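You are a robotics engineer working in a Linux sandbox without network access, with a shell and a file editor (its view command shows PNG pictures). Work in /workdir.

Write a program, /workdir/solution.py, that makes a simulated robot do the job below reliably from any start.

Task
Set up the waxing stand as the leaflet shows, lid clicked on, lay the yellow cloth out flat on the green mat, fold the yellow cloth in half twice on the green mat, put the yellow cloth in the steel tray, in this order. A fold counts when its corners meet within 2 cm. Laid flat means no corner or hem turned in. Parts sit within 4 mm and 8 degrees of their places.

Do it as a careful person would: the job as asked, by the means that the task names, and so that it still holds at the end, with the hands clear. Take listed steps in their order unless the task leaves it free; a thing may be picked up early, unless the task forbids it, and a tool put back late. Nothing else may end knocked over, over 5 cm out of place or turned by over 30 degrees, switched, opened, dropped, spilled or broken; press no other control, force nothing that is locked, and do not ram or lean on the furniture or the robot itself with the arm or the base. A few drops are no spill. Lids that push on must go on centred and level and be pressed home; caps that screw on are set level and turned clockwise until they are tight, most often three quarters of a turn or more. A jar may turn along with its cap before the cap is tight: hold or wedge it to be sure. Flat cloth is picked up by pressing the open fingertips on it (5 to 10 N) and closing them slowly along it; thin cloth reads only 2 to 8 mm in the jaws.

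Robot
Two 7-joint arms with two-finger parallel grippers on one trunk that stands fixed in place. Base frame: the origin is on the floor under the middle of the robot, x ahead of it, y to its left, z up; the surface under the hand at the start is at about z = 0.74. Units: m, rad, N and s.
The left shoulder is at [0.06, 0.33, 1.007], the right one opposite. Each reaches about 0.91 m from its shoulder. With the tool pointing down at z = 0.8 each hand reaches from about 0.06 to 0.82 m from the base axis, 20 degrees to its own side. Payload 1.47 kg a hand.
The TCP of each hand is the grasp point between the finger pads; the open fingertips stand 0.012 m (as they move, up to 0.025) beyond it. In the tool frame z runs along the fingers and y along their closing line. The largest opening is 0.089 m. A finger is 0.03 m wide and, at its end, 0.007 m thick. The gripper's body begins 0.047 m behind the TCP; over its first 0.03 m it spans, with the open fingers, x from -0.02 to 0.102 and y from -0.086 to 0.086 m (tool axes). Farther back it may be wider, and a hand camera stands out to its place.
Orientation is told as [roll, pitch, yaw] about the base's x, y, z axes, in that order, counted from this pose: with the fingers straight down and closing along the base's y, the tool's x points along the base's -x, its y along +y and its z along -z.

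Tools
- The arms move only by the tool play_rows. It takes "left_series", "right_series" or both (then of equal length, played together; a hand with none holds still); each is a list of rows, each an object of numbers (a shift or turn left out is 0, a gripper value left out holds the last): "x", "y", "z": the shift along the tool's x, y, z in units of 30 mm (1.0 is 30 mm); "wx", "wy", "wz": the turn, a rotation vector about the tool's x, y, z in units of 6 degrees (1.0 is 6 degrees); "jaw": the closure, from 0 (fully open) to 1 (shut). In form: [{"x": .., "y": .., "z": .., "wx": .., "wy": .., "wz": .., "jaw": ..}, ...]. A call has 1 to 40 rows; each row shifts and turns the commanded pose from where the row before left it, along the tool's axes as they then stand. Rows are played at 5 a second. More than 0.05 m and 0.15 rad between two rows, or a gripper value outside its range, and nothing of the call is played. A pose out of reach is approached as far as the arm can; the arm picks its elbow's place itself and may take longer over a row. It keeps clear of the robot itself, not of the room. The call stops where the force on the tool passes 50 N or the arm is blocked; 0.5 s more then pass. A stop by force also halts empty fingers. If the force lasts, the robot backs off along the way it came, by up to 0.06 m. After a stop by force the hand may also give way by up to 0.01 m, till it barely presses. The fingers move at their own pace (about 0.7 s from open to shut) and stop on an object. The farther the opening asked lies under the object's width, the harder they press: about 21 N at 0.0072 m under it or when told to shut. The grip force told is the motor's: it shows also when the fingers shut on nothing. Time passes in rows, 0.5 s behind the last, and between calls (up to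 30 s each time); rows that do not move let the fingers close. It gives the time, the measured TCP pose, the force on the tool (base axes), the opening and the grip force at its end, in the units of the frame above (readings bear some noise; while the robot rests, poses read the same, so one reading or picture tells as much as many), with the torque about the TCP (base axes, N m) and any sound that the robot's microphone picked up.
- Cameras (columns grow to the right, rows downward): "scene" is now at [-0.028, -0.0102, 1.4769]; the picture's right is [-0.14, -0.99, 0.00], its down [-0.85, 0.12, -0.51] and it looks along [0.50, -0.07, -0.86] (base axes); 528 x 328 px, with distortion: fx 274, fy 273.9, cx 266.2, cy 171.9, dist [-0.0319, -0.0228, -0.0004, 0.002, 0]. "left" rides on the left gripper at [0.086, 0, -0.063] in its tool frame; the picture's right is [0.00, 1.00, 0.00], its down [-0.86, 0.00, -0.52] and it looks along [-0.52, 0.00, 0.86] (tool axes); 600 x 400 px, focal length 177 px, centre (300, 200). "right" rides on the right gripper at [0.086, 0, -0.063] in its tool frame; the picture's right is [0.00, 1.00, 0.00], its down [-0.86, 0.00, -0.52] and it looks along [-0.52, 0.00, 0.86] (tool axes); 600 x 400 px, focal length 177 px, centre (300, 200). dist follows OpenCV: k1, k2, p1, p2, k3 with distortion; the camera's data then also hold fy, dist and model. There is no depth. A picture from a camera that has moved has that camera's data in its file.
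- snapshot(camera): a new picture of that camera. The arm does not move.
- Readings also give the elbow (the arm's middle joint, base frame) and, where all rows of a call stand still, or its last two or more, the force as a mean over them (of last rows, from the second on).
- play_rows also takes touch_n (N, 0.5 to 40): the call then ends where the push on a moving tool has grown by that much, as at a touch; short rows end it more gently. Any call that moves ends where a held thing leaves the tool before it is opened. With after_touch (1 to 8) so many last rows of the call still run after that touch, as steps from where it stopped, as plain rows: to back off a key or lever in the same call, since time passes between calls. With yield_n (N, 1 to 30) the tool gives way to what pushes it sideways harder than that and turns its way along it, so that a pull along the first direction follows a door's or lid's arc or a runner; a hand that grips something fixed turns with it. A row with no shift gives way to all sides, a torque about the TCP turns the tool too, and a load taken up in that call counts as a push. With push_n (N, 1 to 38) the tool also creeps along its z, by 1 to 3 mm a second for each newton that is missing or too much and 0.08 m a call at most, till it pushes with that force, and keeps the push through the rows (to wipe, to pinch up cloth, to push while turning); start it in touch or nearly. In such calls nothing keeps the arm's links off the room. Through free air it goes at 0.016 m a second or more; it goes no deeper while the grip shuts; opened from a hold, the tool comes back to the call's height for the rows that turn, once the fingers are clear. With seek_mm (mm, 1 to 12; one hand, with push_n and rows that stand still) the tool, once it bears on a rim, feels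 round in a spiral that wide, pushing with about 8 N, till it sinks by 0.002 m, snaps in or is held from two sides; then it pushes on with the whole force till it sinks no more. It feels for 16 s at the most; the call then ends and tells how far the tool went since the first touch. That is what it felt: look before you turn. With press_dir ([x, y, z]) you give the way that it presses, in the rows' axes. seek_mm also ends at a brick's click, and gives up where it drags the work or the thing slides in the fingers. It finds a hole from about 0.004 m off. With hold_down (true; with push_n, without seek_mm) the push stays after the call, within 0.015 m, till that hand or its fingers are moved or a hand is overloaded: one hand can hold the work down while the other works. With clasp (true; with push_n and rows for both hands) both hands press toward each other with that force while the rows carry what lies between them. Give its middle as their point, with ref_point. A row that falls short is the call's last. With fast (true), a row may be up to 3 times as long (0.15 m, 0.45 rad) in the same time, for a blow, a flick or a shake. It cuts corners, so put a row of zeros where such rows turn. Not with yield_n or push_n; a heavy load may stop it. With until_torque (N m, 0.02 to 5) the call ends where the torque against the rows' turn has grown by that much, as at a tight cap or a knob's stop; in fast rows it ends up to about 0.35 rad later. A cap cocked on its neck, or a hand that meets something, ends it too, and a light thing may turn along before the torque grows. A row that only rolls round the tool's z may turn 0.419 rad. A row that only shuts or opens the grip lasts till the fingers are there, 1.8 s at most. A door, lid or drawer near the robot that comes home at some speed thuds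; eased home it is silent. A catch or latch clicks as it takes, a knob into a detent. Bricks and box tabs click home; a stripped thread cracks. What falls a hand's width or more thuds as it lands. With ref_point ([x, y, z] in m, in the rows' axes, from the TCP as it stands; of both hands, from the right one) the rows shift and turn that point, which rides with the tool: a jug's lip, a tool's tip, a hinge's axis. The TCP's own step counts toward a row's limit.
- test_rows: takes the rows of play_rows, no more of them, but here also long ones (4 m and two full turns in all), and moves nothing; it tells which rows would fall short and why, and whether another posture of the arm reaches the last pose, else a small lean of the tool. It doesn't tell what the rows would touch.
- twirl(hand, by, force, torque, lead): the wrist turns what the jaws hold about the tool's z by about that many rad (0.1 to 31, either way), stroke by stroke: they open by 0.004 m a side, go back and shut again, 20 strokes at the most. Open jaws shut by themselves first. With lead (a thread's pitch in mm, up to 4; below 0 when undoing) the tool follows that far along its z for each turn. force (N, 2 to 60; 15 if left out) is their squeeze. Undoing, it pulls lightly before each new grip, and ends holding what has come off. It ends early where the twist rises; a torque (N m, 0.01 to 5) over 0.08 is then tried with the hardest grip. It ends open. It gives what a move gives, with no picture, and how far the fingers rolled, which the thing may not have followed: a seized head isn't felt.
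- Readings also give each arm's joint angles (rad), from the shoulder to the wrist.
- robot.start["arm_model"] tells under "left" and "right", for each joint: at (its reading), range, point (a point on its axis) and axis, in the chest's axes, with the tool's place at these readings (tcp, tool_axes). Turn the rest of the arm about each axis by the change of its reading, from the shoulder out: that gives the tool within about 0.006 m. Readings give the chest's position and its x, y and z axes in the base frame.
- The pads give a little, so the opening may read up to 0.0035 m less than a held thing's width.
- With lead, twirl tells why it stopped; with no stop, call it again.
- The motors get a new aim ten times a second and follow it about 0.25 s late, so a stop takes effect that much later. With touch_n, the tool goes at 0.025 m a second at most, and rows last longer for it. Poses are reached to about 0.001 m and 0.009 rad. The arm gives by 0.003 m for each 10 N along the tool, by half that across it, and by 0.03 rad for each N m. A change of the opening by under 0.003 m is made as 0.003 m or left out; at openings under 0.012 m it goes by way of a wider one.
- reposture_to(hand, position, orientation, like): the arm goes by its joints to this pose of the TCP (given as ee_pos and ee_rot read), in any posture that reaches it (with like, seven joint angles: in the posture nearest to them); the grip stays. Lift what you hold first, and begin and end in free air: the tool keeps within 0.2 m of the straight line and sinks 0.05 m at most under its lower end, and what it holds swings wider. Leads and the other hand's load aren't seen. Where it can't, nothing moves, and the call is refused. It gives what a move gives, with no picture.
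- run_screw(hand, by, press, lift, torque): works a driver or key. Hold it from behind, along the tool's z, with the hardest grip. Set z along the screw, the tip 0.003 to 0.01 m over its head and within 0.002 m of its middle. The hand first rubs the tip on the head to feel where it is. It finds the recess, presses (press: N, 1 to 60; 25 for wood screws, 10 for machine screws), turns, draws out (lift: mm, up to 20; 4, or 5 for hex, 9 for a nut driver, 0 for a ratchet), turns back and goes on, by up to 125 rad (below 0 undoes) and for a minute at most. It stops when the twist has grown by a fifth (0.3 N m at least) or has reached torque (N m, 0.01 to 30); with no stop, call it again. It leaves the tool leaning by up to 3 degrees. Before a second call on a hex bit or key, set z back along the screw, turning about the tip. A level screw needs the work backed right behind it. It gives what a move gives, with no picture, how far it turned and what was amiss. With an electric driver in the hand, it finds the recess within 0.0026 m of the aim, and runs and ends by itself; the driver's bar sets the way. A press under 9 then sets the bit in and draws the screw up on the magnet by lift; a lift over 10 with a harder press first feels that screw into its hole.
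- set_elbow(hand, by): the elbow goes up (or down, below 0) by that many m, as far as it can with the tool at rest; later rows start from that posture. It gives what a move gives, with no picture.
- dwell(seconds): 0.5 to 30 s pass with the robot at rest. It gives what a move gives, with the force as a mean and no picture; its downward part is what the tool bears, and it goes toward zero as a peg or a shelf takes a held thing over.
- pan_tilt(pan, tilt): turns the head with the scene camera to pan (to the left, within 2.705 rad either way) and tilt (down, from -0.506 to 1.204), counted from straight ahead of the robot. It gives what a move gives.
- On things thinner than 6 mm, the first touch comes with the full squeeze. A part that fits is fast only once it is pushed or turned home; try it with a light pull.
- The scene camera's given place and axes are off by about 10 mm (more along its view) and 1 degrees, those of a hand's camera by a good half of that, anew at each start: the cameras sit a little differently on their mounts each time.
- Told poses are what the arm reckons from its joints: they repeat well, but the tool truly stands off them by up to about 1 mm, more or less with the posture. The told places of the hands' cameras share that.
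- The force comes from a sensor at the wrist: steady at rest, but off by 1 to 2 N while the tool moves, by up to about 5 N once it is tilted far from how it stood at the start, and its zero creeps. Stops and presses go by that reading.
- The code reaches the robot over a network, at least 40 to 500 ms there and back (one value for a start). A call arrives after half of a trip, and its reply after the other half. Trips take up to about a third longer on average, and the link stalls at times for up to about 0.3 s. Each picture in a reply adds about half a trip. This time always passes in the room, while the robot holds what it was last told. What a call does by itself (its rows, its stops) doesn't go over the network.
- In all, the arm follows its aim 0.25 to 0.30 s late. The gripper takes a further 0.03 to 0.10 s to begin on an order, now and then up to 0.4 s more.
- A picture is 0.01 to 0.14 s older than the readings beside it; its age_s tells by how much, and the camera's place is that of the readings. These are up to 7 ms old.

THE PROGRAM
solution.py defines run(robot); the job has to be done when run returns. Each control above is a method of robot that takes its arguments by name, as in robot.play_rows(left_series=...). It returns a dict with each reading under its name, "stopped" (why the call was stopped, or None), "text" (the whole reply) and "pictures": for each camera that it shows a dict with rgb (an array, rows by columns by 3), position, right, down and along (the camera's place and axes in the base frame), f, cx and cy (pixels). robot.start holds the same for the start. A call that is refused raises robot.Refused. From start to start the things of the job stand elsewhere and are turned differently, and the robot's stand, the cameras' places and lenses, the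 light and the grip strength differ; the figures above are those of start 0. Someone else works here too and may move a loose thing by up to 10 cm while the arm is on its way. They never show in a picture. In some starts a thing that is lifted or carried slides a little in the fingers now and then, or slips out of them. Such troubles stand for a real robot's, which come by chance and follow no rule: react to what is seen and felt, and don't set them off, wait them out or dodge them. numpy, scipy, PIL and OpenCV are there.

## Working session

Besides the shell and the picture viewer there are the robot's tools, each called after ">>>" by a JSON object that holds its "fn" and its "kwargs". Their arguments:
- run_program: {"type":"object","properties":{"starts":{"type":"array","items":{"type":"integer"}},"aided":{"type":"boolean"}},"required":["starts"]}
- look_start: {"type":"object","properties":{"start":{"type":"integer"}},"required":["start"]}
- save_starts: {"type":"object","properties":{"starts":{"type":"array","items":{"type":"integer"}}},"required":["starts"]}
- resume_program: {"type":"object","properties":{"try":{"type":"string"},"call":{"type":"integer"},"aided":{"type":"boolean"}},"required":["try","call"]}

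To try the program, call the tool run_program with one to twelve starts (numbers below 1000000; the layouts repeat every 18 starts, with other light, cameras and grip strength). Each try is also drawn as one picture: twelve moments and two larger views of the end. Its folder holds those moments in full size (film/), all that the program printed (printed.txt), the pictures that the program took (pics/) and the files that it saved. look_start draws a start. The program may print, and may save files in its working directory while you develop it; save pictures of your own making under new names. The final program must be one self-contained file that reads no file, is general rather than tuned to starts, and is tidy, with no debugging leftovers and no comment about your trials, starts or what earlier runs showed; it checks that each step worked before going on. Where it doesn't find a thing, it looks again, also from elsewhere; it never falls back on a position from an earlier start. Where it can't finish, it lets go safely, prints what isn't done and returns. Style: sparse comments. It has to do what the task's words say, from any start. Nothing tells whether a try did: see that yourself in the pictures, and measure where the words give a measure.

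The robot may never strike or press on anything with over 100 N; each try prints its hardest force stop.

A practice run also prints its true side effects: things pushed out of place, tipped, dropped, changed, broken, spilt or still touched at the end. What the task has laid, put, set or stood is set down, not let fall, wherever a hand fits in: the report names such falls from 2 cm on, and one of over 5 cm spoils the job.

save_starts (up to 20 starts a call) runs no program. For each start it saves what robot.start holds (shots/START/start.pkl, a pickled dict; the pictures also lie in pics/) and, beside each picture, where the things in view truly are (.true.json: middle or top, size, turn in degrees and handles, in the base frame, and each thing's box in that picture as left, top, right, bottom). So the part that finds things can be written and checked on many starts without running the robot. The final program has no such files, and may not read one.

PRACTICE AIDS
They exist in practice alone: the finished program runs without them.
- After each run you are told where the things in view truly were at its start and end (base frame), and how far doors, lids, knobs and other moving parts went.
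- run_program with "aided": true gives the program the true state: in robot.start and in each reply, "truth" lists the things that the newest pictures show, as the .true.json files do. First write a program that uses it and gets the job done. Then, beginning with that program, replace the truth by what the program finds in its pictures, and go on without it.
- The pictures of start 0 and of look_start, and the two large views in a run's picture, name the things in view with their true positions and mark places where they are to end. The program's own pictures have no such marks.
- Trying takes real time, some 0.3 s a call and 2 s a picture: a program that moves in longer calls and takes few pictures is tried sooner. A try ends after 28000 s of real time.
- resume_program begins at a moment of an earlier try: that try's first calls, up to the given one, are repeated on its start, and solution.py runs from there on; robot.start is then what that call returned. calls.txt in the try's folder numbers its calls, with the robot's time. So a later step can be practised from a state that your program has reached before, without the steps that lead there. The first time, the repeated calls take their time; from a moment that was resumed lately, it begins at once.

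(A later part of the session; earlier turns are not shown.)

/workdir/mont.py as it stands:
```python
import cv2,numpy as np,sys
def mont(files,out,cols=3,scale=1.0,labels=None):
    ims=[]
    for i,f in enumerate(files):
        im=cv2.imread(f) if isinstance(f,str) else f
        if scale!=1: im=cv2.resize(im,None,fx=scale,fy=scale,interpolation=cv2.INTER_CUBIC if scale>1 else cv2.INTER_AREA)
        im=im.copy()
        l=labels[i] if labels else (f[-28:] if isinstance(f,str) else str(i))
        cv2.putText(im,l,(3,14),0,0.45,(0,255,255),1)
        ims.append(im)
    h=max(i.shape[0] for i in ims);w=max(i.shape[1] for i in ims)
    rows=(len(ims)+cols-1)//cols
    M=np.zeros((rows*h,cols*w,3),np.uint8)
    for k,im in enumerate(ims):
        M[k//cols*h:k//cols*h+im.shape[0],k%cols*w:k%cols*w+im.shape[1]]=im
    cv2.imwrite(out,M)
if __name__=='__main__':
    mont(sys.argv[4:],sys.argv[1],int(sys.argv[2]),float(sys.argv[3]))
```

```bash
cd /workdir; cat dev/cloth.py
```

```text
CLOTH = 0.314
LYING = MAT_TOP + 0.002
SHUT = fingertip(0)
FLAP = 0.047
TWISTS = (-1.75, -2.3, -1.5, -2.0, 1.4, -1.75, 0.8)
CORNERS = np.array([[1, -1], [1, 1], [-1, 1], [-1, -1]])


class Slipped(Trouble):
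    pass


def across(v):
    return np.array([-v[1], v[0]])


def swung(pose, lean):
    """The pose leaned further about the shut fingertips."""
    leaned = Pose(pose.p, pose.yaw, pose.lean + lean)
    return leaned.shifted(SHUT * (pose.R[:, 2] - leaned.R[:, 2]))


def hands_apart(poses, width=0.003):
    return clearance(poses['left'], width, hand_points(poses['right'], width))


class Silhouette:
    """The largest yellow patch around a point, as seen from above."""

    def __init__(self, views, centre, half, z=LYING, cell=0.001, least=0.35):
        plan = self.plan = Plan(centre - half, centre + half, cell)
        total = weights = 0
        for view in views:
            laid = plan.of(view, view.tone('yellow'), z)
            weight = np.isfinite(laid) / np.linalg.norm(level(plan.xy, z) - view.position, axis=-1) ** 8
            total, weights = total + weight * np.nan_to_num(laid), weights + weight
        image = cv2.GaussianBlur((total / np.maximum(weights, 1e-9)).astype(np.float32), (0, 0), 1)
        labels, count = ndimage.label(ndimage.binary_opening(image > least, iterations=2))
        self.mask = ndimage.binary_fill_holes(labels == 1 + np.argmax(np.bincount(labels.ravel(), minlength=2)[1:]))
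        self.share = self.mask.sum() * (cell / CLOTH) ** 2
        if self:
            self.mask |= ndimage.binary_dilation(self.mask, iterations=4, mask=image > least)
            edge = max(cv2.findContours(self.mask.astype(np.uint8), cv2.RETR_EXTERNAL, cv2.CHAIN_APPROX_NONE)[0], key=len)
            self.points, self.edge = plan.xy[self.mask], plan.xy[edge[:, 0, 1], edge[:, 0, 0]]
            self.centre = self.points.mean(0)
            self.whole = not (ndimage.binary_dilation(self.mask, iterations=2) & (weights == 0)).any()

    def __bool__(self):
        return bool(self.share > 0.03)

    def thickest(self):
        depth = ndimage.distance_transform_edt(self.mask)
        return self.plan.xy[np.unravel_index(depth.argmax(), depth.shape)]

    def tip(self, way, within=0.05):
        """The point that lies farthest that way, and the direction from it into the cloth."""
        reach = self.edge @ unit(way)
        tip = self.edge[reach > reach.max() - 0.0015]
        tip = tip[np.linalg.norm(tip - tip[len(tip) // 2], axis=1) < 0.02].mean(0)
        return tip, unit(self.points[np.linalg.norm(self.points - tip, axis=1) < within].mean(0) - tip)

    def crossing(self, point, way, within=0.02):
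        """Where the outline is met from the point, going that way."""
        beside = self.edge[np.abs((self.edge - point) @ across(way)) < within]
        reach = (beside - point) @ way
        return point + way * np.median(reach[reach > reach.max() - 0.03])

    def line(self, a, b, begin, end):
        """A straight fit to the outline beside that part of the way from a to b, as a point and a direction."""
        way = unit(b - a)
        along, off = (self.edge - a) @ way, (self.edge - a) @ across(way)
        use = (along > begin) & (along < end) & (np.abs(off) < 0.035)
        if use.sum() < 10:
            return a, way
        slope, offset = np.polyfit(along[use], off[use], 1)
        return a + offset * across(way), unit(way + slope * across(way))

    def corner(self, way, end=0.055):
        """Where the hems beside the tip would meet, and their directions from there, the clockwise one first."""
        tip, inward = self.tip(way)
        (p, u), (q, v) = (self.line(tip, tip + turned(inward, turn), 0.012, end) for turn in (-np.pi / 4, np.pi / 4))
        meet = p + u * ((q - p) @ across(v)) / min(u @ across(v), -0.3)
        return meet if np.linalg.norm(meet - tip) < 0.02 else tip, np.array([u, v])

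    def covers(self, points):
        index = np.rint((points - self.plan.xy[0, 0]) / self.plan.cell).astype(int)
        return self.mask[tuple(np.clip(index, 0, np.array(self.mask.shape) - 1).T)]

    def straight(self, corner, along, inward):
        """How far from the corner the outline keeps to that direction."""
        reach = np.arange(0.008, 0.15, 0.004)
        hem = corner + reach[:, None] * along
        return reach[np.argmin(np.r_[self.covers(hem + 0.004 * inward) & ~self.covers(hem - 0.004 * inward), False][:len(reach)] & (reach < reach[-1]))]

    def corners(self, yaw=0.0, begin=0.02, end=0.08):
        """The four tips, anticlockwise from the far right, and where the hems beside them would meet."""
        tips = np.array([self.tip(turned(way, yaw))[0] for way in CORNERS])
        meets = []
        for i, tip in enumerate(tips):
            (p, u), (q, v) = (self.line(tip, tips[(i + k) % 4], begin, end) for k in (1, -1))
            meet = p + u * ((q - p) @ across(v)) / np.copysign(max(abs(u @ across(v)), 0.3), u @ across(v))
            meets.append(meet if np.linalg.norm(meet - tip) < 0.04 else tip)
        return tips, np.array(meets)


class Pinch:
    """The pads land on two points; the second stays where it is, unless they are to meet half way."""

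    def __init__(self, outer, inner, yaw=None, centred=False, lean=0.0, step=0.0):
        self.way, self.width = unit(inner - outer), np.linalg.norm(inner - outer)
        self.middle, self.yaw, self.lean, self.step = (outer + inner) / 2, yaw, lean, step
        self.shift = 0 if centred else self.width / 2

    @staticmethod
    def around(point, way, width, yaw=None):
        return Pinch(point - width / 2 * way, point + width / 2 * way, yaw, centred=True)

    @staticmethod
    def inside(point, inward, begin, end, yaw=None, centred=False, lean=0.0, step=0.0):
        return Pinch(point + begin * inward, point + end * inward, yaw, centred, lean, step)


class Cloth:
    """Handles the cloth with both hands."""

    def __init__(self, site):
        self.site, self.body = site, site.body
        self.tray, self.whereabouts, self.pinched, self.rounds = None, None, {}, 7
        self.end = 1 if site.mat[0] < 0.46 else -1
        self.centre = site.mat[:2] + [np.interp(site.mat[0], (0.42, 0.58), (0.015, -0.015)), -0.008]

    def spot(self, ahead, aside, z):
        return at(self.centre + [ahead, aside], z)

    def aside(self, hand):
        side = SIDE[hand]
        y = side * max(0.42, side * self.centre[1] + 0.42)
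        self.site.travel(hand, Pose([0.36, y, 1.05], side * 1.6), floor=0.92)

    def look_at(self, hand, point, yaw):
        view = self.site.look_from(hand, at(point, MAT_TOP + 0.24), yaw, jaw=1, behind=0.05)
        return Silhouette([view], np.asarray(point[:2]), 0.2)

    def survey(self):
        """Both hands look at their halves of the mat."""
        mat = self.site.mat
        self.bring({h: Pose(at(mat[:2] + [0.05 - 0.1 * mat[0], side * 0.16], 0.945), side * np.pi / 2, (0, -side * 0.18))
                    for h, side in SIDE.items()}, jaw=1)
        seen = Silhouette([self.site.look(h) for h in HANDS], mat[:2], 0.25)
        if seen:
            self.whereabouts = seen.centre
            tips, meets = seen.corners()
            log('survey', round(seen.share, 3), seen.whole, 'blunt', (np.linalg.norm(tips - meets, axis=1) * 1000).round(), 'sides', (np.linalg.norm(tips - np.roll(tips, -1, 0), axis=1) * 1000).round()); cloth_truth(); show(seen, *tips, *meets)
        return seen

    def bring(self, poses, jaw=None, floor=0.81):
        """Takes empty hands to their poses; together if the way is clear."""
        site, body = self.site, self.body
        if len(poses) == 2:
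            routes = {h: [drawn_in(h, p.raised(max(p.p[2], floor))) for p in (body.aim[h], goal)] + [goal] for h, goal in poses.items()}
            tracks, cloud = body.steps(routes, 0.05), site.cloud()
            if all(hands_apart(dict(zip(tracks, pair)), 0.06) > 0.015 and
                   all(site.room(p, 0.06, cloud) > 0.008 and stretch(h, p) > 0.135 for h, p in zip(tracks, pair))
                   for pair in zip(*tracks.values())) and body.follow(routes, jaw=jaw, rest=2):
                return [site.tuck(h) for h in poses]
        for hand in sorted(poses, key=lambda h: -site.room(poses[h], OPENING, site.other_hand(h))):
            if not site.travel(hand, poses[hand], floor, jaw.get(hand) if isinstance(jaw, dict) else jaw):
                site.travel(hand, poses[hand], floor + 0.05)

    @staticmethod
    def touching(hand, point, yaw, width, z, least=0.0):
        """The pose that has the fingertips' lowest edge at the point, leaning across the jaws if the reach needs it."""
        way = heading(yaw) * np.sign(np.cos(yaw - azimuth(hand, point)))
        if stretch(hand, Pose(at(point, z + SHUT), yaw)) < 0.17:
            way = -way
        for lean in np.arange(least, 0.7, 0.02):
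            pose = Pose(at(point, z), yaw, lean * way)
            low = fingertip(width) * pose.R[:, 2] - 0.015 * at(way * np.cos(lean) * min(0.7, 8 * lean), np.sin(lean))
            pose = pose.shifted(-low)
            if 0.17 < stretch(hand, pose) and stretch(hand, pose.shifted(0.04 * UP)) < ARM_SPAN:
                break
        return pose

    def pinch_pose(self, hand, pinch, z, cloud):
        options = []
        for turn in (-np.pi / 2, np.pi / 2):
            yaw = own_yaw(hand, pinch.middle, bearing(pinch.way) + turn)
            pose = self.touching(hand, pinch.middle, yaw, pinch.width, z, pinch.lean)
            pose = swung(pose, pinch.step / (pinch.width + 0.007) * pinch.way)
            wish = self.body.aim[hand].yaw if pinch.yaw is None else pinch.yaw
            cost = strain(hand, pose) + abs(yaw - wish) * (0.2 if pinch.yaw is None else 2)
            options.append((cost + 500 * max(0, 0.01 - self.site.room(pose, pinch.width, cloud)), turn, pose))
        return min(options)[2]

    def press(self, poses, jaws, push):
        """Sets the fingertips down on the cloth."""
        body = self.body
        self.bring({h: p.shifted(0.04 * UP) for h, p in poses.items()}, {h: jaws[h] for h in poses})
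        if any(np.linalg.norm(body.aim[h].p[:2] - p.p[:2]) > 0.02 for h, p in poses.items()):
            raise Slipped('the hand does not get to the cloth')
        body.follow({h: [p] for h, p in poses.items()}, step=0.02, rest=1)
        self.bear(jaws, push)

    def bear(self, jaws, push):
        for _ in range(3):
            self.slide({h: self.body.aim[h] for h in jaws}, {h: [jaw] * 5 for h, jaw in jaws.items()}, push)
            if all(self.body.force(h)[2] > push / 2 for h in jaws):
                break

    def slide(self, goals, jaws, push):
        """Moves the hands along the table and their jaws through the given closures, pressing all the while."""
        body, series = self.body, {}
        for hand, goal in goals.items():
            rows = body.rows_through([body.aim[hand].toward(goal, t) for t in np.linspace(0, 1, len(jaws[hand]) + 1)])
            series[hand + '_series'] = [dict(row, jaw=float(j)) for row, j in zip(rows + [{}] * 2, np.pad(jaws[hand], (0, 2), 'edge'))]
        way = {'press_dir': [float(v) for v in -body.aim[hand].R[2]]} if len(goals) == 1 else {}
        body.call('play_rows', **series, push_n=push, **way)
        body.aim.update({h: body.pose(h) for h in goals})

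    def drag(self, shifts, jaws, push):
        self.slide({h: self.body.aim[h].shifted(at(shift, 0)) for h, shift in shifts.items()}, jaws, push)

    def imbalance(self, hand):
        """Where the load lies between the pads, from -1 to 1 along the tool's y."""
        body, R = self.body, self.body.aim[hand].R
        force, torque = body.force(hand) @ R, np.array(body.state[hand + '_torque']) @ R
        return float(np.clip((torque[0] + SHUT * force[1]) / min(force[2], -1) / (body.width(hand) / 2 + 0.0035), -1, 1))

    def level_pads(self, jaws, push):
        """Rocks the hands till both pads bear: one that only hovers doesn't take the cloth along."""
        aim = self.body.aim
        for gain in (0.022, 0.018, 0.018, 0.015, 0.015):
            off = {h: self.imbalance(h) for h in jaws}
            log('  imbalance', np.array(list(off.values())).round(2), [self.body.force(h)[2] for h in jaws])
            if max(map(abs, off.values())) < 0.25:
                break
            self.slide({h: swung(aim[h], gain * o * abs(o) ** 0.5 * aim[h].R[:2, 1]) for h, o in off.items()},
                       {h: [j] * 2 for h, j in jaws.items()}, push)

    def rise(self, hands, by=0.04, **options):
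        self.body.follow({h: [drawn_in(h, self.body.aim[h].shifted(by * UP))] for h in hands}, step=0.02, **options)

    def pinch(self, pinches, push=9, top=LYING, **options):
        """Pinches up the cloth and lifts it a little; tells whether each of the hands has it."""
        poses, cloud = {}, self.site.cloud()
        for hand, pinch in pinches.items():
            other = [self.site.other_hand(hand)] * (len(pinches) == 1) + [hand_points(p, pinch.width) for p in poses.values()]
            poses[hand] = self.pinch_pose(hand, pinch, top + 0.004, np.concatenate([cloud] + other))
        if len(poses) == 2 and hands_apart(poses, pinch.width) < 0.008:
            log('too close')
            return False
        self.press(poses, {h: jaw_for(p.width) for h, p in pinches.items()}, push)
        return self.gather(pinches, push, **options)

    def close(self, pinches, push):
        jaws = {h: jaw_for(p.width) for h, p in pinches.items()}
        if not any(p.step for p in pinches.values()):
            self.level_pads(jaws, push)
        self.drag({h: p.shift * p.way for h, p in pinches.items()}, {h: np.linspace(j, 1, 9)[1:] for h, j in jaws.items()}, push)
        self.pinched.update({h: self.body.aim[h] for h in pinches})
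        log('pinched', [(self.body.aim[h].p, self.body.aim[h].lean.round(2), self.body.width(h)) for h in pinches])
        for _ in range(2):
            self.rise(pinches, 0.012, jaw=1, rest=2)
            if all(self.body.width(h) < 0.004 for h in pinches):
                break
        log('lifted', [self.body.width(h) for h in pinches]); cloth_truth()

    def close_again(self, pinches, push):
        """Lets the pinched ridge stand and gathers more cloth into it."""
        body, jaws = self.body, {h: jaw_for(p.width) for h, p in pinches.items()}
        goals = {h: self.pinched[h].shifted(at(p.middle - self.fingertips(h), 0.004)) for h, p in pinches.items()}
        body.follow({h: [body.aim[h]] * 2 + [p.raised(body.aim[h].p[2]), p] for h, p in goals.items()}, jaw=jaws, step=0.01)
        self.bear(jaws, push)
        self.close(pinches, push)

    def fingertips(self, hand):
        pose = self.pinched[hand]
        return (pose.p + SHUT * pose.R[:, 2])[:2]

    def gather(self, pinches, push, firm=0.0014, wider=0.044):
        """Closes the pads along the cloth; a hand that has too little of it gathers more at the same place."""
        self.close(pinches, push)
        for _ in range(2):
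            weak = {h: Pinch.around(self.fingertips(h), p.way, wider) for h, p in pinches.items() if self.body.width(h) < firm}
< truncated lines 287-439 >
...diagonal."""
        end, turn = self.end, self.end * np.pi / 4
        self.aside('left')
        inward = self.take_tip()
        if regrip:
            self.trail(self.body.aim['right'].yaw)
            self.let_go('right', away=(0, -0.04))
            inward = self.take_tip((0, 1))
        face_up = self.body.aim['right'].yaw + np.pi / 2 - bearing(inward)
        for twist in TWISTS:
            tail = self.trail(face_up + twist)
            pinch = self.corner_pinch('left', self.look_at('left', tail, np.pi / 2), [0, 1], turn, 0.013, 0.075)
            if pinch and self.pinch({'left': pinch}):
                break
            self.aside('left')
        else:
            return False
        yaws = {'left': np.pi / 2 + turn, 'right': self.body.aim['right'].yaw}
        self.lay(0.19 * end, -0.11 * end, 0.26, 0.36, yaws, -0.8 * end * (twist * end < 0))
        self.let_go('right', away=(-0.01 * end, -0.07))
        seen = self.look_at('right', self.spot(0.07 * end, -0.02, 0), turn - np.pi / 2); cloth_truth('kite')
        pinch = self.corner_pinch('right', seen, [end, -0.3], turn, 0.015, 0.04)
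        if not (pinch and self.pinch({'right': pinch})):
            return False
        self.lay_flat()
        return True

    def lay_flat(self):
        """Lays the cloth down from two neighbouring corners and smooths out the pinches."""
        end, yaws = self.end, {h: side * np.pi / 2 for h, side in SIDE.items()}
        stop = end * (CLOTH / 2 - FLAP - 0.034)
        gap = self.lay(-0.2 * end, stop - 0.04 * end, CLOTH - FLAP, CLOTH - 0.022, yaws)
        upright = {h: Pose(self.spot(stop, side * gap / 2, 0.772), yaws[h]) for h, side in SIDE.items()}
        lean = next(a for a in np.arange(0.65, -0.01, -0.05) if a < 0.01 or all(stretch(h, swung(p, [a * end, 0])) < ARM_SPAN for h, p in upright.items()))
        for back, above in ((0, 0.034), (0.008, 0.005)):
            self.carry({h: [swung(p, [lean * end, 0]).shifted([-back * end, 0, above])] for h, p in upright.items()}, step=0.01)
        log('lean', round(lean, 2)); refresh('left'); cloth_truth('landed')
        self.carry({h: [p.shifted([-0.008 * end, 0, 0])] for h, p in upright.items()})
        jaws = self.unpinch(HANDS, np.array([end, 0]))
        self.drag({h: np.array([0.012 * end, side * 0.003]) for h, side in SIDE.items()}, {h: [jaws] * 4 for h in HANDS}, 8)
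        self.rise(HANDS)

    def unpinch(self, hands, outward=np.zeros(2), push=8, width=0.068):
        """Opens the pads along the cloth, so that they draw the ridge flat; only the outward one moves, if there is one."""
        self.bear({h: 1 for h in hands}, push); cloth_truth('down')
        for begin, opening in ((0, 0.02), (0.02, width)):
            jaws = np.linspace(jaw_for(max(begin, 0.012)), jaw_for(opening), 5 if opening < 0.03 else 9)
            self.drag({h: outward * (opening - begin) / 2 for h in hands}, {h: jaws for h in hands}, push)
            if not begin:
                self.level_pads({h: jaws[-1] for h in hands}, push)
        cloth_truth('opened')
        return jaws[-1]

    def iron(self, point, outward, by, push=8, width=0.044):
        """Draws out a ridge behind the hem at that point, between the pads of one hand."""
        pinch, cloud = Pinch.inside(point, -outward, 0.01, 0.01 + width), self.site.cloud()
        hand = min(HANDS, key=lambda h: abs(np.linalg.norm(point - SHOULDER[h][:2]) - 0.48))
        pose = self.pinch_pose(hand, pinch, LYING + 0.004, cloud)
        if clearance(pose.shifted(0.04 * UP), OPENING, self.site.other_hand(hand)) < 0.03:
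            self.aside(HANDS[hand == 'left'])
        self.press({hand: pose}, {hand: jaw_for(width)}, push)
        self.level_pads({hand: jaw_for(width)}, push)
        self.drag({hand: outward * by / 2}, {hand: np.linspace(jaw_for(width), jaw_for(width + by), 7)[1:]}, push)
        self.rise([hand])

    def smooth(self, seen):
        """Draws out the hem that was held wherever the cloth falls short of its length."""
        tried = np.zeros(3)
        for _ in range(4):
            a, b = seen.corners()[1][[0, 1] if self.end > 0 else [2, 3]]
            outward = -across(unit(b - a))
            points = [seen.crossing(p, outward, 0.01) for p in np.linspace(a + 0.06 * (b - a), b + 0.06 * (a - b), 3)]
            short = np.array([CLOTH - (p - seen.crossing(p, -outward, 0.01)) @ outward for p in points])
            due = (short - [0, 0.012, 0] - 0.01 * tried) * (short < 0.06)
            worst = due.argmax()
            log('short', (short * 1000).round(), worst)
            if due[worst] < 0.008:
                break
            self.iron(points[worst], outward, np.clip(short[worst] + 0.01, 0.016, 0.036))
            tried[worst] += 1
            seen = self.survey(); stage('iron')
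        return seen

    def surplus(self, hand, way, outward):
        """By how much the hem is longer from the pinch on that way than the other way."""
        view, point, lengths = self.site.look(hand), self.fingertips(hand), []
        for sign in (1, -1):
            seen = Silhouette([view], point + sign * 0.115 * way - 0.02 * outward, 0.08)
            lengths.append(np.linalg.norm(seen.tip(outward + sign * way)[0] - point) if seen else np.nan)
        log('  lengths', hand, (np.array(lengths) * 1000).round()); cloth_truth()
        return lengths[0] - lengths[1]

    def parted_evenly(self, way):
        """Whether the pinches have the cloth by its middle; if not, they are undone."""
        outward = unit(self.fingertips('left') - self.fingertips('right'))
        if not any(abs(self.surplus(h, way, side * outward)) > 0.017 for h, side in SIDE.items()):
            return True
        self.body.follow({h: [self.pinched[h].shifted(0.003 * UP)] for h in HANDS}, step=0.01)
        self.unpinch(HANDS)
        self.rise(HANDS)
        return False

    def fold(self, way, end):
        """Lifts the cloth by the line between the hands and lays both halves down together, going that way."""
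        body, poses = self.body, self.pinched
        middle = np.mean([self.fingertips(h) for h in HANDS], 0)

        def to(*points, **options):
            self.carry({h: [self.leaning(h, p.shifted(at(xy - middle, z))) for xy, z in points] for h, p in poses.items()}, step=0.02, **options)

        top = CLOTH / 2 + 0.011
        to((middle, top))
        to((end - 0.19 * way, top), rest=3); refresh('right'); cloth_truth('hang')
        to((end - 0.16 * way, top - 0.035), (end, 0.005)); cloth_truth('down')
        body.grip(HANDS, [jaw_for(0.02)])
        body.follow({h: [self.leaning(h, body.aim[h].shifted(at(0.04 * way, z))) for z in (0, 0.05)] for h in HANDS}, step=0.012)

    @staticmethod
    def leaning(hand, pose):
        way = pose.R[:2, 0] * np.sign(pose.R[:2, 0] @ heading(azimuth(hand, pose.p)))
        for lean in np.arange(0, 0.6, 0.02):
            if stretch(hand, swung(pose, lean * way)) < ARM_SPAN:
                break
        return swung(pose, lean * way)

    def fold_once(self, seen, width=0.035):
        """Takes the side hems by their middles; what the cloth lacks in length is mostly in the hem that was held."""
        meets, middles = seen.corners()[1], {}
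        for hand, (far, near) in (('left', meets[[1, 2]]), ('right', meets[[0, 3]])):
            middles[hand] = (far + near) / 2 + 0.3 * self.end * (CLOTH * unit(far - near) - (far - near))
        left = unit(middles['left'] - middles['right'])
        ahead = -across(left)
        pinches = {h: Pinch.around(seen.crossing(middles[h], side * left) - side * 0.014 * left, ahead, width, side * np.pi / 2)
                   for h, side in SIDE.items()}
        if not (self.pinch(pinches) and self.parted_evenly(ahead)):
            return False
        self.fold(ahead, self.centre + [np.interp(self.centre[0], (0.42, 0.55), (0.12, 0.02)), 0])
        return True

    @staticmethod
    def on_edge(hand, point, inward, lean, width, z=LYING):
        """The pose that has the fingertips' outer edge over the point; with a lean, that edge is the lowest."""
        middle = at(point + 0.015 * np.cos(lean) * inward, z + 0.015 * abs(np.sin(lean)))
        pose = Pose(middle, own_yaw(hand, point, bearing(inward)), lean * inward)
        return pose.shifted(-fingertip(width) * pose.R[:, 2])

    def fold_again(self, seen, width=0.035, back=0.01):
        """Pads take only the layer they bear on: they push the upper hem back and then rock onto the lower one."""
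        body, jaws = self.body, {h: jaw_for(width) for h in HANDS}
        meets = seen.corners(begin=0.015, end=0.07)[1]
        hem, fold = (meets[2] + meets[3]) / 2, (meets[0] + meets[1]) / 2
        left = unit(meets[1] + meets[2] - meets[0] - meets[3])
        ahead = -across(left)
        hem, fold = seen.crossing(hem, -ahead), seen.crossing(fold, ahead)
        near, far = HANDS if fold[1] < 0 and fold[0] > 0.6 or fold[1] < -0.15 else HANDS[::-1]
        poses = {near: self.on_edge(near, hem - 0.003 * ahead, ahead, -0.05, width, LYING + 0.004)}
        for lean in np.arange(0.1, -0.5, -0.02):
            poses[far] = self.on_edge(far, fold + np.interp(lean, (-0.1, 0.1), (0.015, -0.004)) * ahead, -ahead, lean, width, LYING + 0.005)
            if stretch(far, poses[far].shifted(0.04 * UP)) < ARM_SPAN:
                break
        log('fold 2', hem, fold, near, lean, hands_apart(poses, width))
        self.press(poses, jaws, 6)
        self.level_pads(jaws, 6)
        refresh(near); cloth_truth('landed')
        for by, leans in ((back, (-0.05, -0.05)), (0, (-0.05, 0.15)), (0, (0.15, 0.4))):
            a, b = (self.on_edge(near, hem + k * by * ahead, ahead, lean, width) for k, lean in enumerate(leans))
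            here = body.aim[near]
            self.slide({near: Pose(here.p + b.p - a.p, here.yaw, here.lean + b.lean - a.lean), far: body.aim[far]},
                       {h: [jaws[h]] * 5 for h in HANDS}, 6)
            log('rock', body.aim[near].p - self.on_edge(near, hem + (back - 0.003) * ahead, ahead, leans[1], width).p, body.force(near)); refresh(near)
        pinches = {h: Pinch.around(p, left, width) for h, p in ((near, hem), (far, fold))}
        if not (self.gather(pinches, 7) and self.parted_evenly(left)):
            return False
        self.fold(-left, (hem + fold) / 2 - 0.08 * left)
        return True

    def find_tray(self):
        site, near = self.site, self.tray[:2]
        for height, within in ((1.06, 0.13), (1.14, 0.25)):
            view = site.look_from('right', at(near, height), jaw=1, behind=0.06)
            for self.tray in TRAY.search([view], near - within, near + within):
                log('tray', self.tray, TRAY.last, [(t['centre'], t['yaw']) for t in true('steel tray')])
                return
        raise Trouble('the steel tray is not to be seen')

    def stow(self, seen, deep):
        """Takes the folded cloth across the middle of its last fold and draws it over the rim into the tray."""
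        body, hand = self.body, 'right'
        meets = seen.corners(begin=0.015, end=0.07)[1]
        fold, hem = (meets[0] + meets[3]) / 2, (meets[1] + meets[2]) / 2
        inward = unit(hem - fold)
        fold = seen.crossing(fold, -inward)
        log('stow', fold, hem)
        if not self.pinch({hand: Pinch.inside(fold, inward, -0.012, deep, -np.pi, step=0.004)}, push=7, top=LYING + 0.004, firm=0):
            return False
        refresh(hand); cloth_truth('held')
        turn = wrap(self.tray[2] - bearing(inward), np.pi / 2)
        way, yaw = -turned(inward, turn), body.aim[hand].yaw + turn
        end = self.tray[:2] + (CLOTH / 4 - 0.018) * way
        path = ((-0.22, 0.05), (-0.14, 0.055), (-0.02, 0.045), (0, 0.012))
        self.carry({hand: [self.held(hand, at(end + s * way, MAT_TOP + SHUT + z), yaw) for s, z in path]}, step=0.015)
        refresh(hand); cloth_truth('down')
        body.grip([hand], [jaw_for(0.02)])
        body.go(hand, *(body.aim[hand].shifted(at(s * way, z)) for s, z in ((0.015, 0), (0.025, 0.03), (0.025, 0.07))), step=0.012)
        return True

    def put_down(self):
        """Lays whatever the hands still hold onto the mat."""
        body = self.body
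        hands = [h for h in HANDS if self.holding(h) and body.width(h) < 0.015]
        if all(body.aim[h].p[2] < 0.82 for h in hands):
            return self.let_go(*HANDS)
        for hand in HANDS:
            if hand not in hands:
                self.aside(hand)
        if hands:
            middle = np.mean([body.aim[h].p for h in hands], 0)
            body.follow({h: [self.held(h, body.aim[h].p - middle + self.spot(0.05, 0, z), body.aim[h].yaw) for z in (max(middle[2], 0.9), 0.8)]
                         for h in hands}, step=0.03)
            self.let_go(*hands)

    @staticmethod
    def outline(seen, **options):
        """The sides' lengths, from the far one anticlockwise, and how blunt each tip is."""
        tips, meets = seen.corners(**options)
        return np.linalg.norm(meets - np.roll(meets, -1, 0), axis=1), np.linalg.norm(tips - meets, axis=1)

    def is_flat(self, seen):
        sides, blunt = self.outline(seen)
        return seen.share > 0.94 and blunt.max() < 0.015 and sides.min() > 0.288

    def is_folded(self, seen, width):
        """Halves that miss each other make the outline larger, by half of what they miss by."""
        sides = self.outline(seen, begin=0.015, end=0.07)[0]
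        log('sides', (sides * 1000).round())
        return np.all(np.abs(sides - [width, CLOTH / 2] * 2) < 0.02)

    def attempt(self, step, *args):
        try:
            if step(*args):
                return True
            log('STAGE missed', step.__name__)
        except Slipped as e:
            log('STAGE slipped', step.__name__, e)
        self.put_down()
        return False

    def lay_out(self, seen):
        """Opens the cloth up till it lies flat."""
        while True:
            if seen and seen.share > 0.88:
                seen = self.smooth(seen)
                if self.is_flat(seen):
                    return seen
            if not self.rounds:
                raise Trouble('the cloth could not be laid flat')
            self.rounds -= 1
            self.attempt(self.open_up, seen is not None and seen.share < 0.7)
            seen = self.survey(); stage('open_up')

    def fold_twice(self, seen):
        """Gives the outline that is left, and whether it is that of the cloth folded twice."""
        for step, before, after in ((self.fold_once, 0.88, CLOTH), (self.fold_again, 0.44, CLOTH / 2)):
            for _ in range(3):
                done = self.attempt(step, seen)
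                seen = self.survey(); stage('fold1' if after == CLOTH else 'fold2')
                if done or seen.share < before:
                    break
            if not (seen and self.is_folded(seen, after)):
                return seen, False
        return seen, True
```

```bash
cd /workdir; sed -n 283,442p dev/cloth.py
```

```text
        """Closes the pads along the cloth; a hand that has too little of it gathers more at the same place."""
        self.close(pinches, push)
        for _ in range(2):
            weak = {h: Pinch.around(self.fingertips(h), p.way, wider) for h, p in pinches.items() if self.body.width(h) < firm}
            if weak:
                self.close_again(weak, push)
            firm = min(firm, 0.0014)
        return self.holding(*pinches)

    def holding(self, *hands):
        return all(self.body.width(h) > 0.001 for h in hands)

    def carry(self, routes, step=0.03, **options):
        body = self.body
        for leg in zip(*routes.values()):
            for _ in range(3):
                arrived = body.follow({h: [p] for h, p in zip(routes, leg)}, step=step, **options)
                if not self.holding(*routes):
                    raise Slipped('the cloth slipped out of the fingers')
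                for hand in routes:
                    self.site.tuck(hand)
                if arrived:
                    break

    @staticmethod
    def held(hand, point, yaw):
        return reaching(hand, point, yaw, most=1.2)

    def let_go(self, *hands, away=(0, 0)):
        self.body.grip(hands, [jaw_for(0.06)] * 3)
        self.body.follow({h: [drawn_in(h, self.body.aim[h].shifted(at(away, z))) for z in (0.03, 0.09)] for h in hands}, step=0.02)

    def find(self):
        """Looks for the cloth with the head; gives a point on it."""
        site = self.site
        site.park(*HANDS)
        for pan, tilt in ((-0.35, 0.95), (0, 1.0), (-0.7, 0.9), (0.4, 0.9)):
            self.body.call('pan_tilt', pan=pan, tilt=tilt)
            seen = Silhouette([site.look('scene')], site.mat[:2] + [0, -0.1], 0.55, TABLE + 0.025, 0.004, 0.5)
            if seen.share > 0.06:
                return seen.thickest()
        raise Trouble('the yellow cloth is not to be seen')

    def view_heap(self):
        """Finds the cloth, and at first the tray that it lies in."""
        site, point = self.site, self.find() if self.whereabouts is None else self.whereabouts
        for attempt in range(4):
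            view = site.look_from('right', at(point, 1.08 + 0.03 * attempt), jaw=1, behind=0.06)
            for place in TRAY.search([view], point - 0.12, point + 0.12) if self.tray is None else []:
                self.tray = place
            seen = Silhouette([view], point, 0.27, TABLE + 0.015, least=0.45)
            if seen and seen.whole and self.tray is not None:
                break
            point = seen.centre if seen else self.find()
        if not seen:
            raise Trouble('the yellow cloth is not to be seen')
        return seen

    def over_rim(self, point):
        """How far the point lies outside the tray's rim, and the way along the rim there."""
        local = turned(point - self.tray[:2], -self.tray[2])
        return np.abs(local).max() - 0.109, heading(self.tray[2] + np.pi / 2 * (abs(local[0]) > abs(local[1])))

    def take_tip(self, favoured=(0, 0)):
        """Takes the cloth with the right hand by the tip that sticks out most; gives the way from there into it."""
        def merit(tip):
            reach = np.linalg.norm(tip - SHOULDER['right'][:2])
            return np.linalg.norm(tip - middle) + tip @ favoured - 3 * max(0, reach - 0.74, 0.3 - reach)

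        for attempt in range(5):
            seen = self.view_heap()
            middle = self.tray[:2] if self.over_rim(seen.centre)[0] < 0 else seen.centre
            tip, inward = max((seen.tip(heading(a), 0.06) for a in np.arange(0, 6.2, np.pi / 12)), key=lambda t: merit(t[0]))
            place = tip + (0.038 + 0.01 * attempt) * inward
            outside, along = self.over_rim(place)
            if abs(outside) > 0.04:
                place, along = place + 0.005 * inward, turned(inward, np.pi / 4)
            log('heap', self.tray, tip, inward, place, outside, seen.whole); show(seen, tip, place)
            yaw = -1.45 * np.pi - wrap(np.pi / 2 - bearing(inward))
            if self.pinch({'right': Pinch.around(place, along, 0.044, yaw)}, top=TABLE + 0.03, firm=0.0018):
                return inward
            self.let_go('right')
        raise Trouble('the cloth could not be picked up')

    def trail(self, yaw):
        """Lets the cloth hang from the right hand and draws it out over the mat to the right; gives where its tail will be."""
        here, ahead = self.body.aim['right'], np.interp(self.centre[0], (0.4, 0.65), (0.04, -0.1))
        start, end = self.spot(ahead, 0.13, 1.19), self.spot(ahead, -0.35, 0.84)
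        over = at((here.p + start) / 2 if here.p[1] > self.centre[1] - 0.2 or here.p[2] > 0.82 else here.p, start[2])
        yaw = np.clip(wrap(yaw + np.pi) - np.pi, azimuth('right', start) - 5.9, azimuth('right', end) - 0.25)
        log('trail', round(here.yaw, 2), round(yaw, 2))
        self.carry({'right': [self.held('right', over, here.yaw), self.held('right', start, yaw)]}, step=0.04)
        self.body.call('dwell', seconds=4)
        self.carry({'right': [self.held('right', p, yaw) for p in np.linspace(start - 0.06 * UP, end, 4)]}, step=0.04)
        log('trailed'); cloth_truth()
        self.whereabouts = end[:2] + [0, 0.18]
        return end[:2] + [0.02, 0.31]

    def corner_pinch(self, hand, seen, way, turn, inset, least):
        """A pinch on the side hem by a corner, its ridge along the hem between the hands; None unless the corner lies open."""
        if not seen:
            return None
        corner, hems = seen.corner(way)
        along, inward = hems[::SIDE[hand] * self.end]
        lengths = seen.straight(corner, along, inward), seen.straight(corner, inward, along)
        clean = abs(along @ inward) < 0.22 and lengths[0] > 0.075 and lengths[1] > least
        log('tip', corner, along, inward, clean, [round(1000 * v) for v in lengths]); show(seen, corner)
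        point = corner + FLAP * along + inset * inward
        if clean and np.linalg.norm(point - SHOULDER[hand][:2]) < 0.77:
            return Pinch.around(point, along, 0.04, SIDE[hand] * np.pi / 2 + turn)
        return None

    def pair(self, ahead, z, gap, yaws):
        return {h: [self.held(h, self.spot(ahead, side * gap / 2, z), yaws[h])] for h, side in SIDE.items()}

    def tension(self):
        return (self.body.force('right') - self.body.force('left'))[1] / 2

    def hang(self, ahead, depth, apart, yaws):
        """Lifts the cloth till it hangs taut between the hands; gives their height and distance."""
        body, top = self.body, MAT_TOP + SHUT + depth + 0.015
        here = {h: body.aim[h] for h in HANDS}
        gap = np.clip(np.linalg.norm(here['left'].p - here['right'].p) - 0.015, self.least_gap, apart)
        there = self.pair(ahead, top, gap, yaws)
        for turn in (0.5, 1, 0):
            half = {h: self.held(h, (here[h].p + there[h][0].p) / 2 + 0.03 * UP, here[h].toward(there[h][0], turn).yaw) for h in HANDS}
            room = min(hands_apart(dict(zip(HANDS, pair))) for pair in zip(*body.steps({h: [half[h]] + there[h] for h in HANDS}, 0.05).values()))
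            if room > 0.004:
                break
        else:
            raise Slipped('the hands are in the way of each other')
        self.carry({h: [half[h]] + there[h] for h in HANDS}, rest=2)
        slack, trace = self.tension(), []
        while gap < apart - 0.001:
            gap = min(apart, gap + 0.009)
            self.carry(self.pair(ahead, top, gap, yaws), rest=2)
            trace.append(round(self.tension() - slack, 1))
            if self.tension() > slack + 1.2:
                gap -= 0.006
                break
        log('hanging', round(gap, 3), 'room', round(room, 3), round(slack, 1), trace); cloth_truth()
        return top, gap

    def lay(self, begin, end, depth, apart, yaws, roll=0.0):
        begin, end = np.clip([begin, end], 0.23 - self.centre[0], [0.88, 0.9] - self.centre[0])
        top, gap = self.hang(begin, depth, apart, yaws)
        if roll:
            rolled = self.pair(begin + 0.12 * roll, top, gap, yaws)
            self.carry({h: [drawn_in(h, swung(p, [roll, 0]))] for h, (p,) in rolled.items()}, rest=4); cloth_truth('rolled')
            self.carry(self.pair(begin, top, gap, yaws))
        for share in (0, 0.5, 1):
            self.carry(self.pair(begin + share * (end - begin), top - 0.025 + share * (0.85 - top), gap, yaws))
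        log('laid'); cloth_truth()
        return gap

    def open_up(self, regrip):
        """From any state to lying open: one corner trails, the next two hang from the diagonal."""
        end, turn = self.end, self.end * np.pi / 4
        self.aside('left')
        inward = self.take_tip()
```

```bash
cd /workdir; python3 sr.py 6 0.5 108_0 108_1 108_2 108_5 108_7 108_8; grep -h cwd runs/108_start*/printed.txt | head -3
```

```text
(no output)
```

View /workdir/v/a.png

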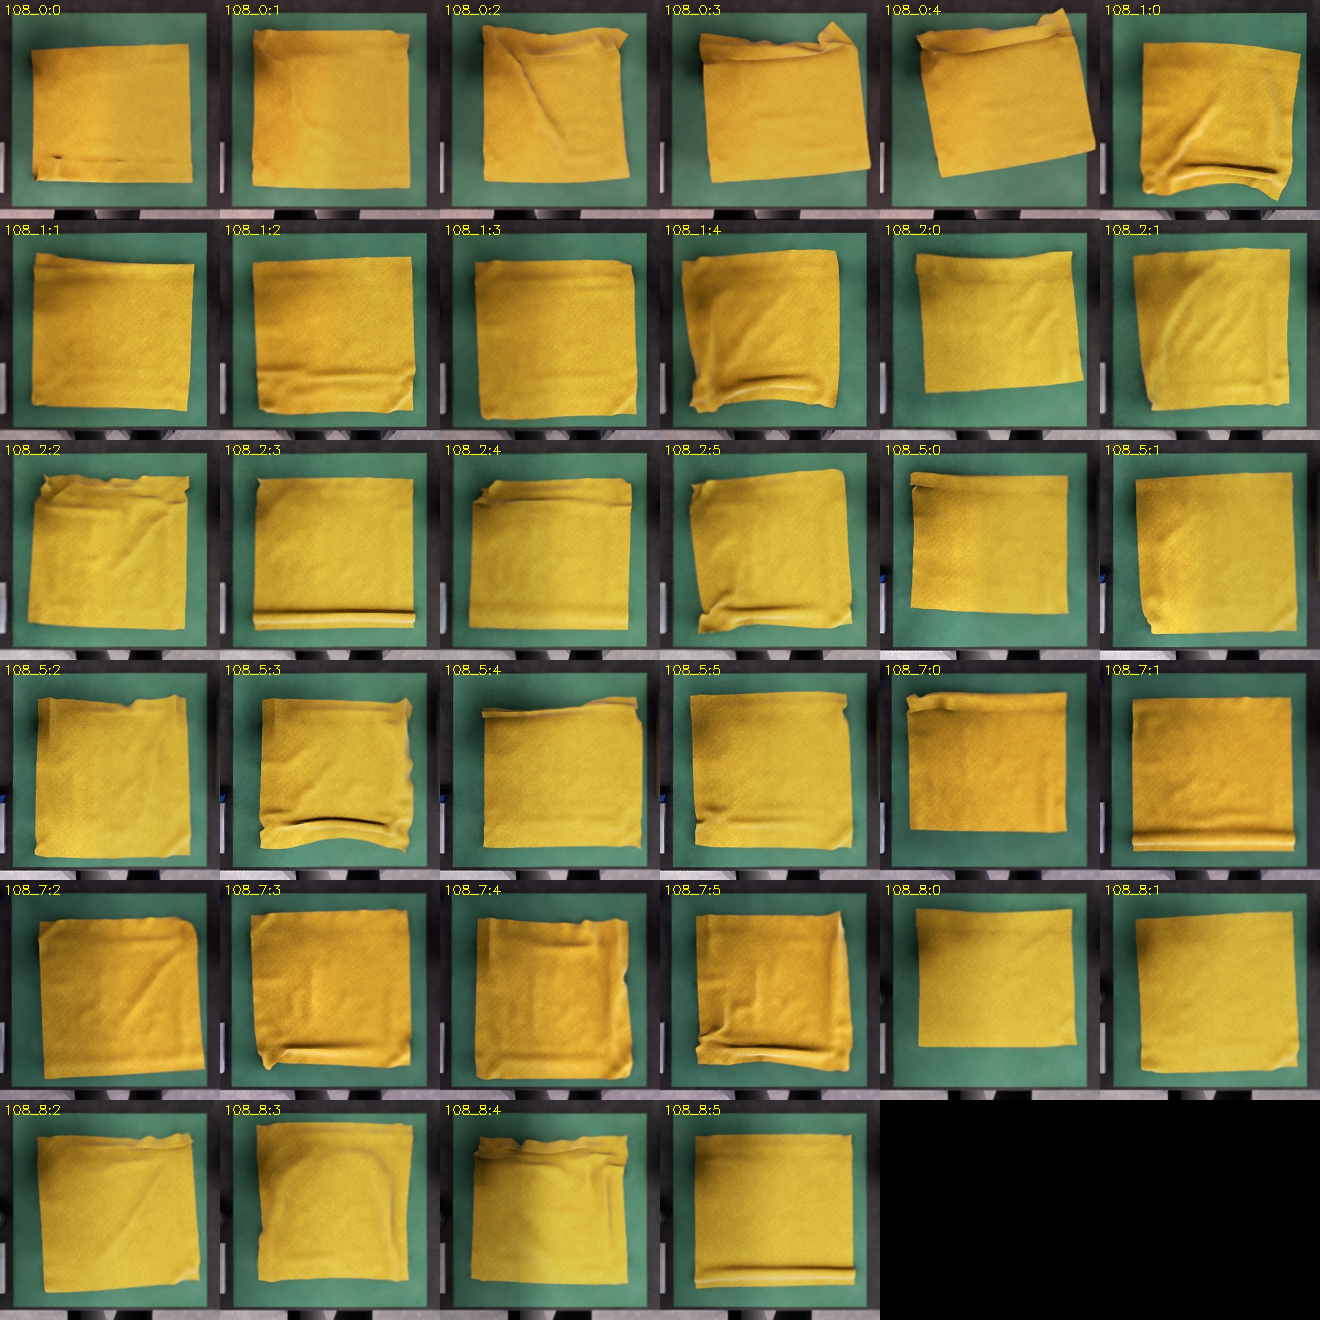

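```bash
cd /workdir; head -3 runs/108_start0/printed.txt; grep -n "cwd" runs/108_start0/printed.txt; cat sr.py; cat dev/log.py
```

```text
import sys,glob,cv2,pickle,numpy as np
from mont import mont
from sv import *
# sr.py cols scale run ... ; every survey pair of a (resumed) run, laid flat
def lay(d,fs):
    S=pickle.load(open(d+'/site.pkl','rb')); plan=Plan(S['mat'][:2]-0.22,S['mat'][:2]+0.22,0.001); tot=0;W=0
    for f in fs:
        cam=f.split('_')[-1][:-4]; v=View(pic(f),S['mounts'].get(cam,np.zeros(6)))
        laid=np.stack([plan.of(v,np.ascontiguousarray(v.rgb[...,i]),0.745) for i in (2,1,0)],-1)
        w=(np.isfinite(laid[...,0])/np.linalg.norm(level(plan.xy,0.745)-v.position,axis=-1)**40)[...,None]
        tot=tot+w*np.nan_to_num(laid);W=W+w
    im=(tot/np.maximum(W,1e-9))[::-1,::-1]
    return np.ascontiguousarray(np.clip(im*220/np.percentile(im,97),0,255).astype(np.uint8))
ims=[];names=[]
for a in sys.argv[3:]:
    r,_,sel=a.partition(':'); d=glob.glob('runs/'+(r.replace('_','_start') if '_' in r else r+'_*'))[0]
    fs=sorted(f for f in glob.glob(d+'/pics/*.png') if not f.split('/')[-1].startswith('000'))
    n=lambda f:int(f.split('/')[-1].split('_')[0])
    pairs=[(f,g) for f,g in zip(fs,fs[1:]) if f.endswith('left.png') and g.endswith('right.png') and n(g)==n(f)+1 and abs(pic(f)['position'][2]-1.02)<0.03 and abs(pic(g)['position'][2]-1.02)<0.03]
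    for k in ([int(k) for k in sel.split(',')] if sel else range(len(pairs))):
        if -len(pairs)<=k<len(pairs): ims.append(lay(d,pairs[k])); names.append(f'{r}:{k}')
mont(ims,'v/a.png',int(sys.argv[1]),float(sys.argv[2]),names)


LOG = open('log.txt', 'w')
np.set_printoptions(precision=4, suppress=True, linewidth=200)
BODY = []
def log(*a):
    print('%6.1f' % (BODY[0].state['clock'] if BODY else 0), '#%d' % COUNT[0], *[str(x).replace('np.float64', '').replace('array', '').replace('\n ', '') if not isinstance(x, str) else x for x in a], file=LOG, flush=True)
COUNT = [0]
ELB = {}
def elbow_off(b, h):
    return float(SIDE[h] * (np.array(b.state[h + '_elbow'])[:2] - SHOULDER[h][:2]) @ heading(azimuth(h, b.state[h + '_ee_pos']) + np.pi / 2))
_init, _call = Body.__init__, Body.call
def init(s, robot):
    _init(s, robot); BODY.append(s)
def call(s, name, **k):
    COUNT[0] += 1
    o = _call(s, name, **k)
    for h in HANDS:
        e = elbow_off(s, h)
        if abs(e) > 0.09 and abs(e - ELB.get(h, 0)) > 0.03: log('   elbow', h, round(e, 2), name)
        if abs(e - ELB.get(h, 0)) > 0.03: ELB[h] = e
    extra = [l for l in o['text'].split('\n') if l and not any(l.startswith(w) for w in ('clock', 'left_', 'right_', 'chest', 'head', 'left joints', 'right joints', 'pictures', 'taken'))]
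    extra = [e for e in extra if 'changed by as much' not in e and 'stops so far' not in e and not (name == 'set_elbow' and 'out of reach' in e)]
    if extra: log('   >>', name, [e[:200] for e in extra])
    return o
Body.__init__, Body.call = init, call
def true(name):
    return [t for t in BODY[0].state.get('truth', []) if name in t['name']]
def truth(stand, part, tag):
    b = BODY[0]
    if 'truth' not in b.state: return
    if tag != 'set': b.call('snapshot', camera='left')
    key = {'pot': 'wax pot', 'billet': 'sample billet'}.get(part.name, part.name.split()[-1])
    T = true(key)
    if T:
        p = b.pose('left').p
        t = min(T, key=lambda t: np.linalg.norm(t['centre'] - p))
        s = stand.seat(part.seat)
        log('   TRUE', tag, part.name, 'rel tcp', ((t['centre'] - p) * 1000).round(1), 'rel seat', ((t['centre'][:2] - s[:2]) * 1000).round(1), 'z', t['foot_top_z'], 'tilt', t['tilt'], 'yaw', round(np.degrees(wrap(np.radians(t['yaw']) - s[2], np.pi))))
import pickle
def own():
    c = true('yellow cloth')
    return np.array(c[0]['own_corners']) if c else None
def cloth_truth(tag=''):
    c = true('yellow cloth')
    if c:
        o = own()
        log('   TRUE', tag, c[0]['own_corners'], 'open', c[0]['lies_open'], 'top', c[0]['top_z'], 'd01 12 23 30 02 13', [round(1000 * np.linalg.norm(o[i] - o[j])) for i, j in ((0, 1), (1, 2), (2, 3), (3, 0), (0, 2), (1, 3))])
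SHOWN = [0]
def show(seen, *points):
    im = np.repeat(seen.mask[..., None].astype(np.uint8) * 120, 3, 2)
    def px(p): return tuple(int(v) for v in np.rint((np.asarray(p)[:2] - seen.plan.xy[0, 0]) / seen.plan.cell)[::-1])
    for p in points: cv2.circle(im, px(p), 4, (0, 255, 0), 1)
    if own() is not None:
        for p in own(): cv2.circle(im, px(p), 3, (0, 0, 255), -1)
    SHOWN[0] += 1
    cv2.imwrite('sil_%02d.png' % SHOWN[0], im[::-1, ::-1])
def checkpoint(site, tag):
    pickle.dump({k: v for k, v in vars(site).items() if k != 'body'}, open('site.pkl', 'wb'))
    log('CHECKPOINT', tag)
def resume(robot, run):
    b = Body(robot); site = Site(b)
    vars(site).update(pickle.load(open(f'/workdir/runs/{run}/site.pkl', 'rb')))
    return b, site, Cloth(site)
def refresh(cam='scene'):
    BODY[0].call('snapshot', camera=cam)
def guarded(f):
    def run(robot):
        try: f(robot)
        except Exception:
            import traceback; log('CRASH', traceback.format_exc()[-700:])
    return run
def variant():
    n = int(open('/workdir/dev/variant').read()); open('/workdir/dev/variant', 'w').write(str(n + 1)); log('VARIANT', n); return n
def stage(tag):
    c = true('yellow cloth')
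    if c:
        o = own(); D = lambda i, j, n=3: round(1000 * np.linalg.norm((o[i] - o[j])[:n]))
        P = [(0, 1), (1, 2), (2, 3), (3, 0), (0, 2), (1, 3)]
        log('STAGE', tag, 'open', c[0]['lies_open'], [D(*p) for p in P], 'xy', [D(*p, 2) for p in P] if tag in ('fold1', 'fold2', 'tray') else '', 'z', ((o[:, 2] - 0.744) * 1000).round().astype(int).tolist())
def verbose(*hands):
    inner = Body.call
    def call(s, name, **k):
        o = inner(s, name, **k)
        if name != 'snapshot':
            for h in hands:
                p = s.pose(h); log('    ', name[:4], 'push' if 'push_n' in k else '', h[0], p.p, round(p.yaw, 2), p.lean.round(2), 'q', np.round(s.state[h + '_joint angles'], 2), 'F', s.force(h), 'st', round(stretch(h, p), 3))
        return o
    Body.call = call
START = [0]
def calibrated(robot):
    import glob, json, os
    for d in sorted(glob.glob('/workdir/runs/09[05-9]_start*') + glob.glob('/workdir/runs/1[0-9][0-9]_start*')):
        f = d + '/pics/000_left.json'
        if os.path.exists(f) and os.path.exists(d + '/site.pkl') and np.allclose(json.load(open(f))['position'], robot.start['pictures']['left']['position'], atol=2e-4):
            b, site, c = resume(robot, d.split('/')[-1]); checkpoint(site, 'cached ' + d[-12:]); START[0] = int(d.split('start')[1])
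            b.follow({h: [b.aim[h].raised(max(1.03, b.aim[h].p[2]))] for h in HANDS}, jaw=1); site.park(*HANDS)
            return b, site, c
    b = Body(robot); site = Site(b)
    site.find_mat()
    views = site.study_mat('left'); site.note_leaflet(views); site.park('left')
    site.study_mat('right'); site.park('right'); checkpoint(site, 'calibrated')
    return b, site, Cloth(site)
```

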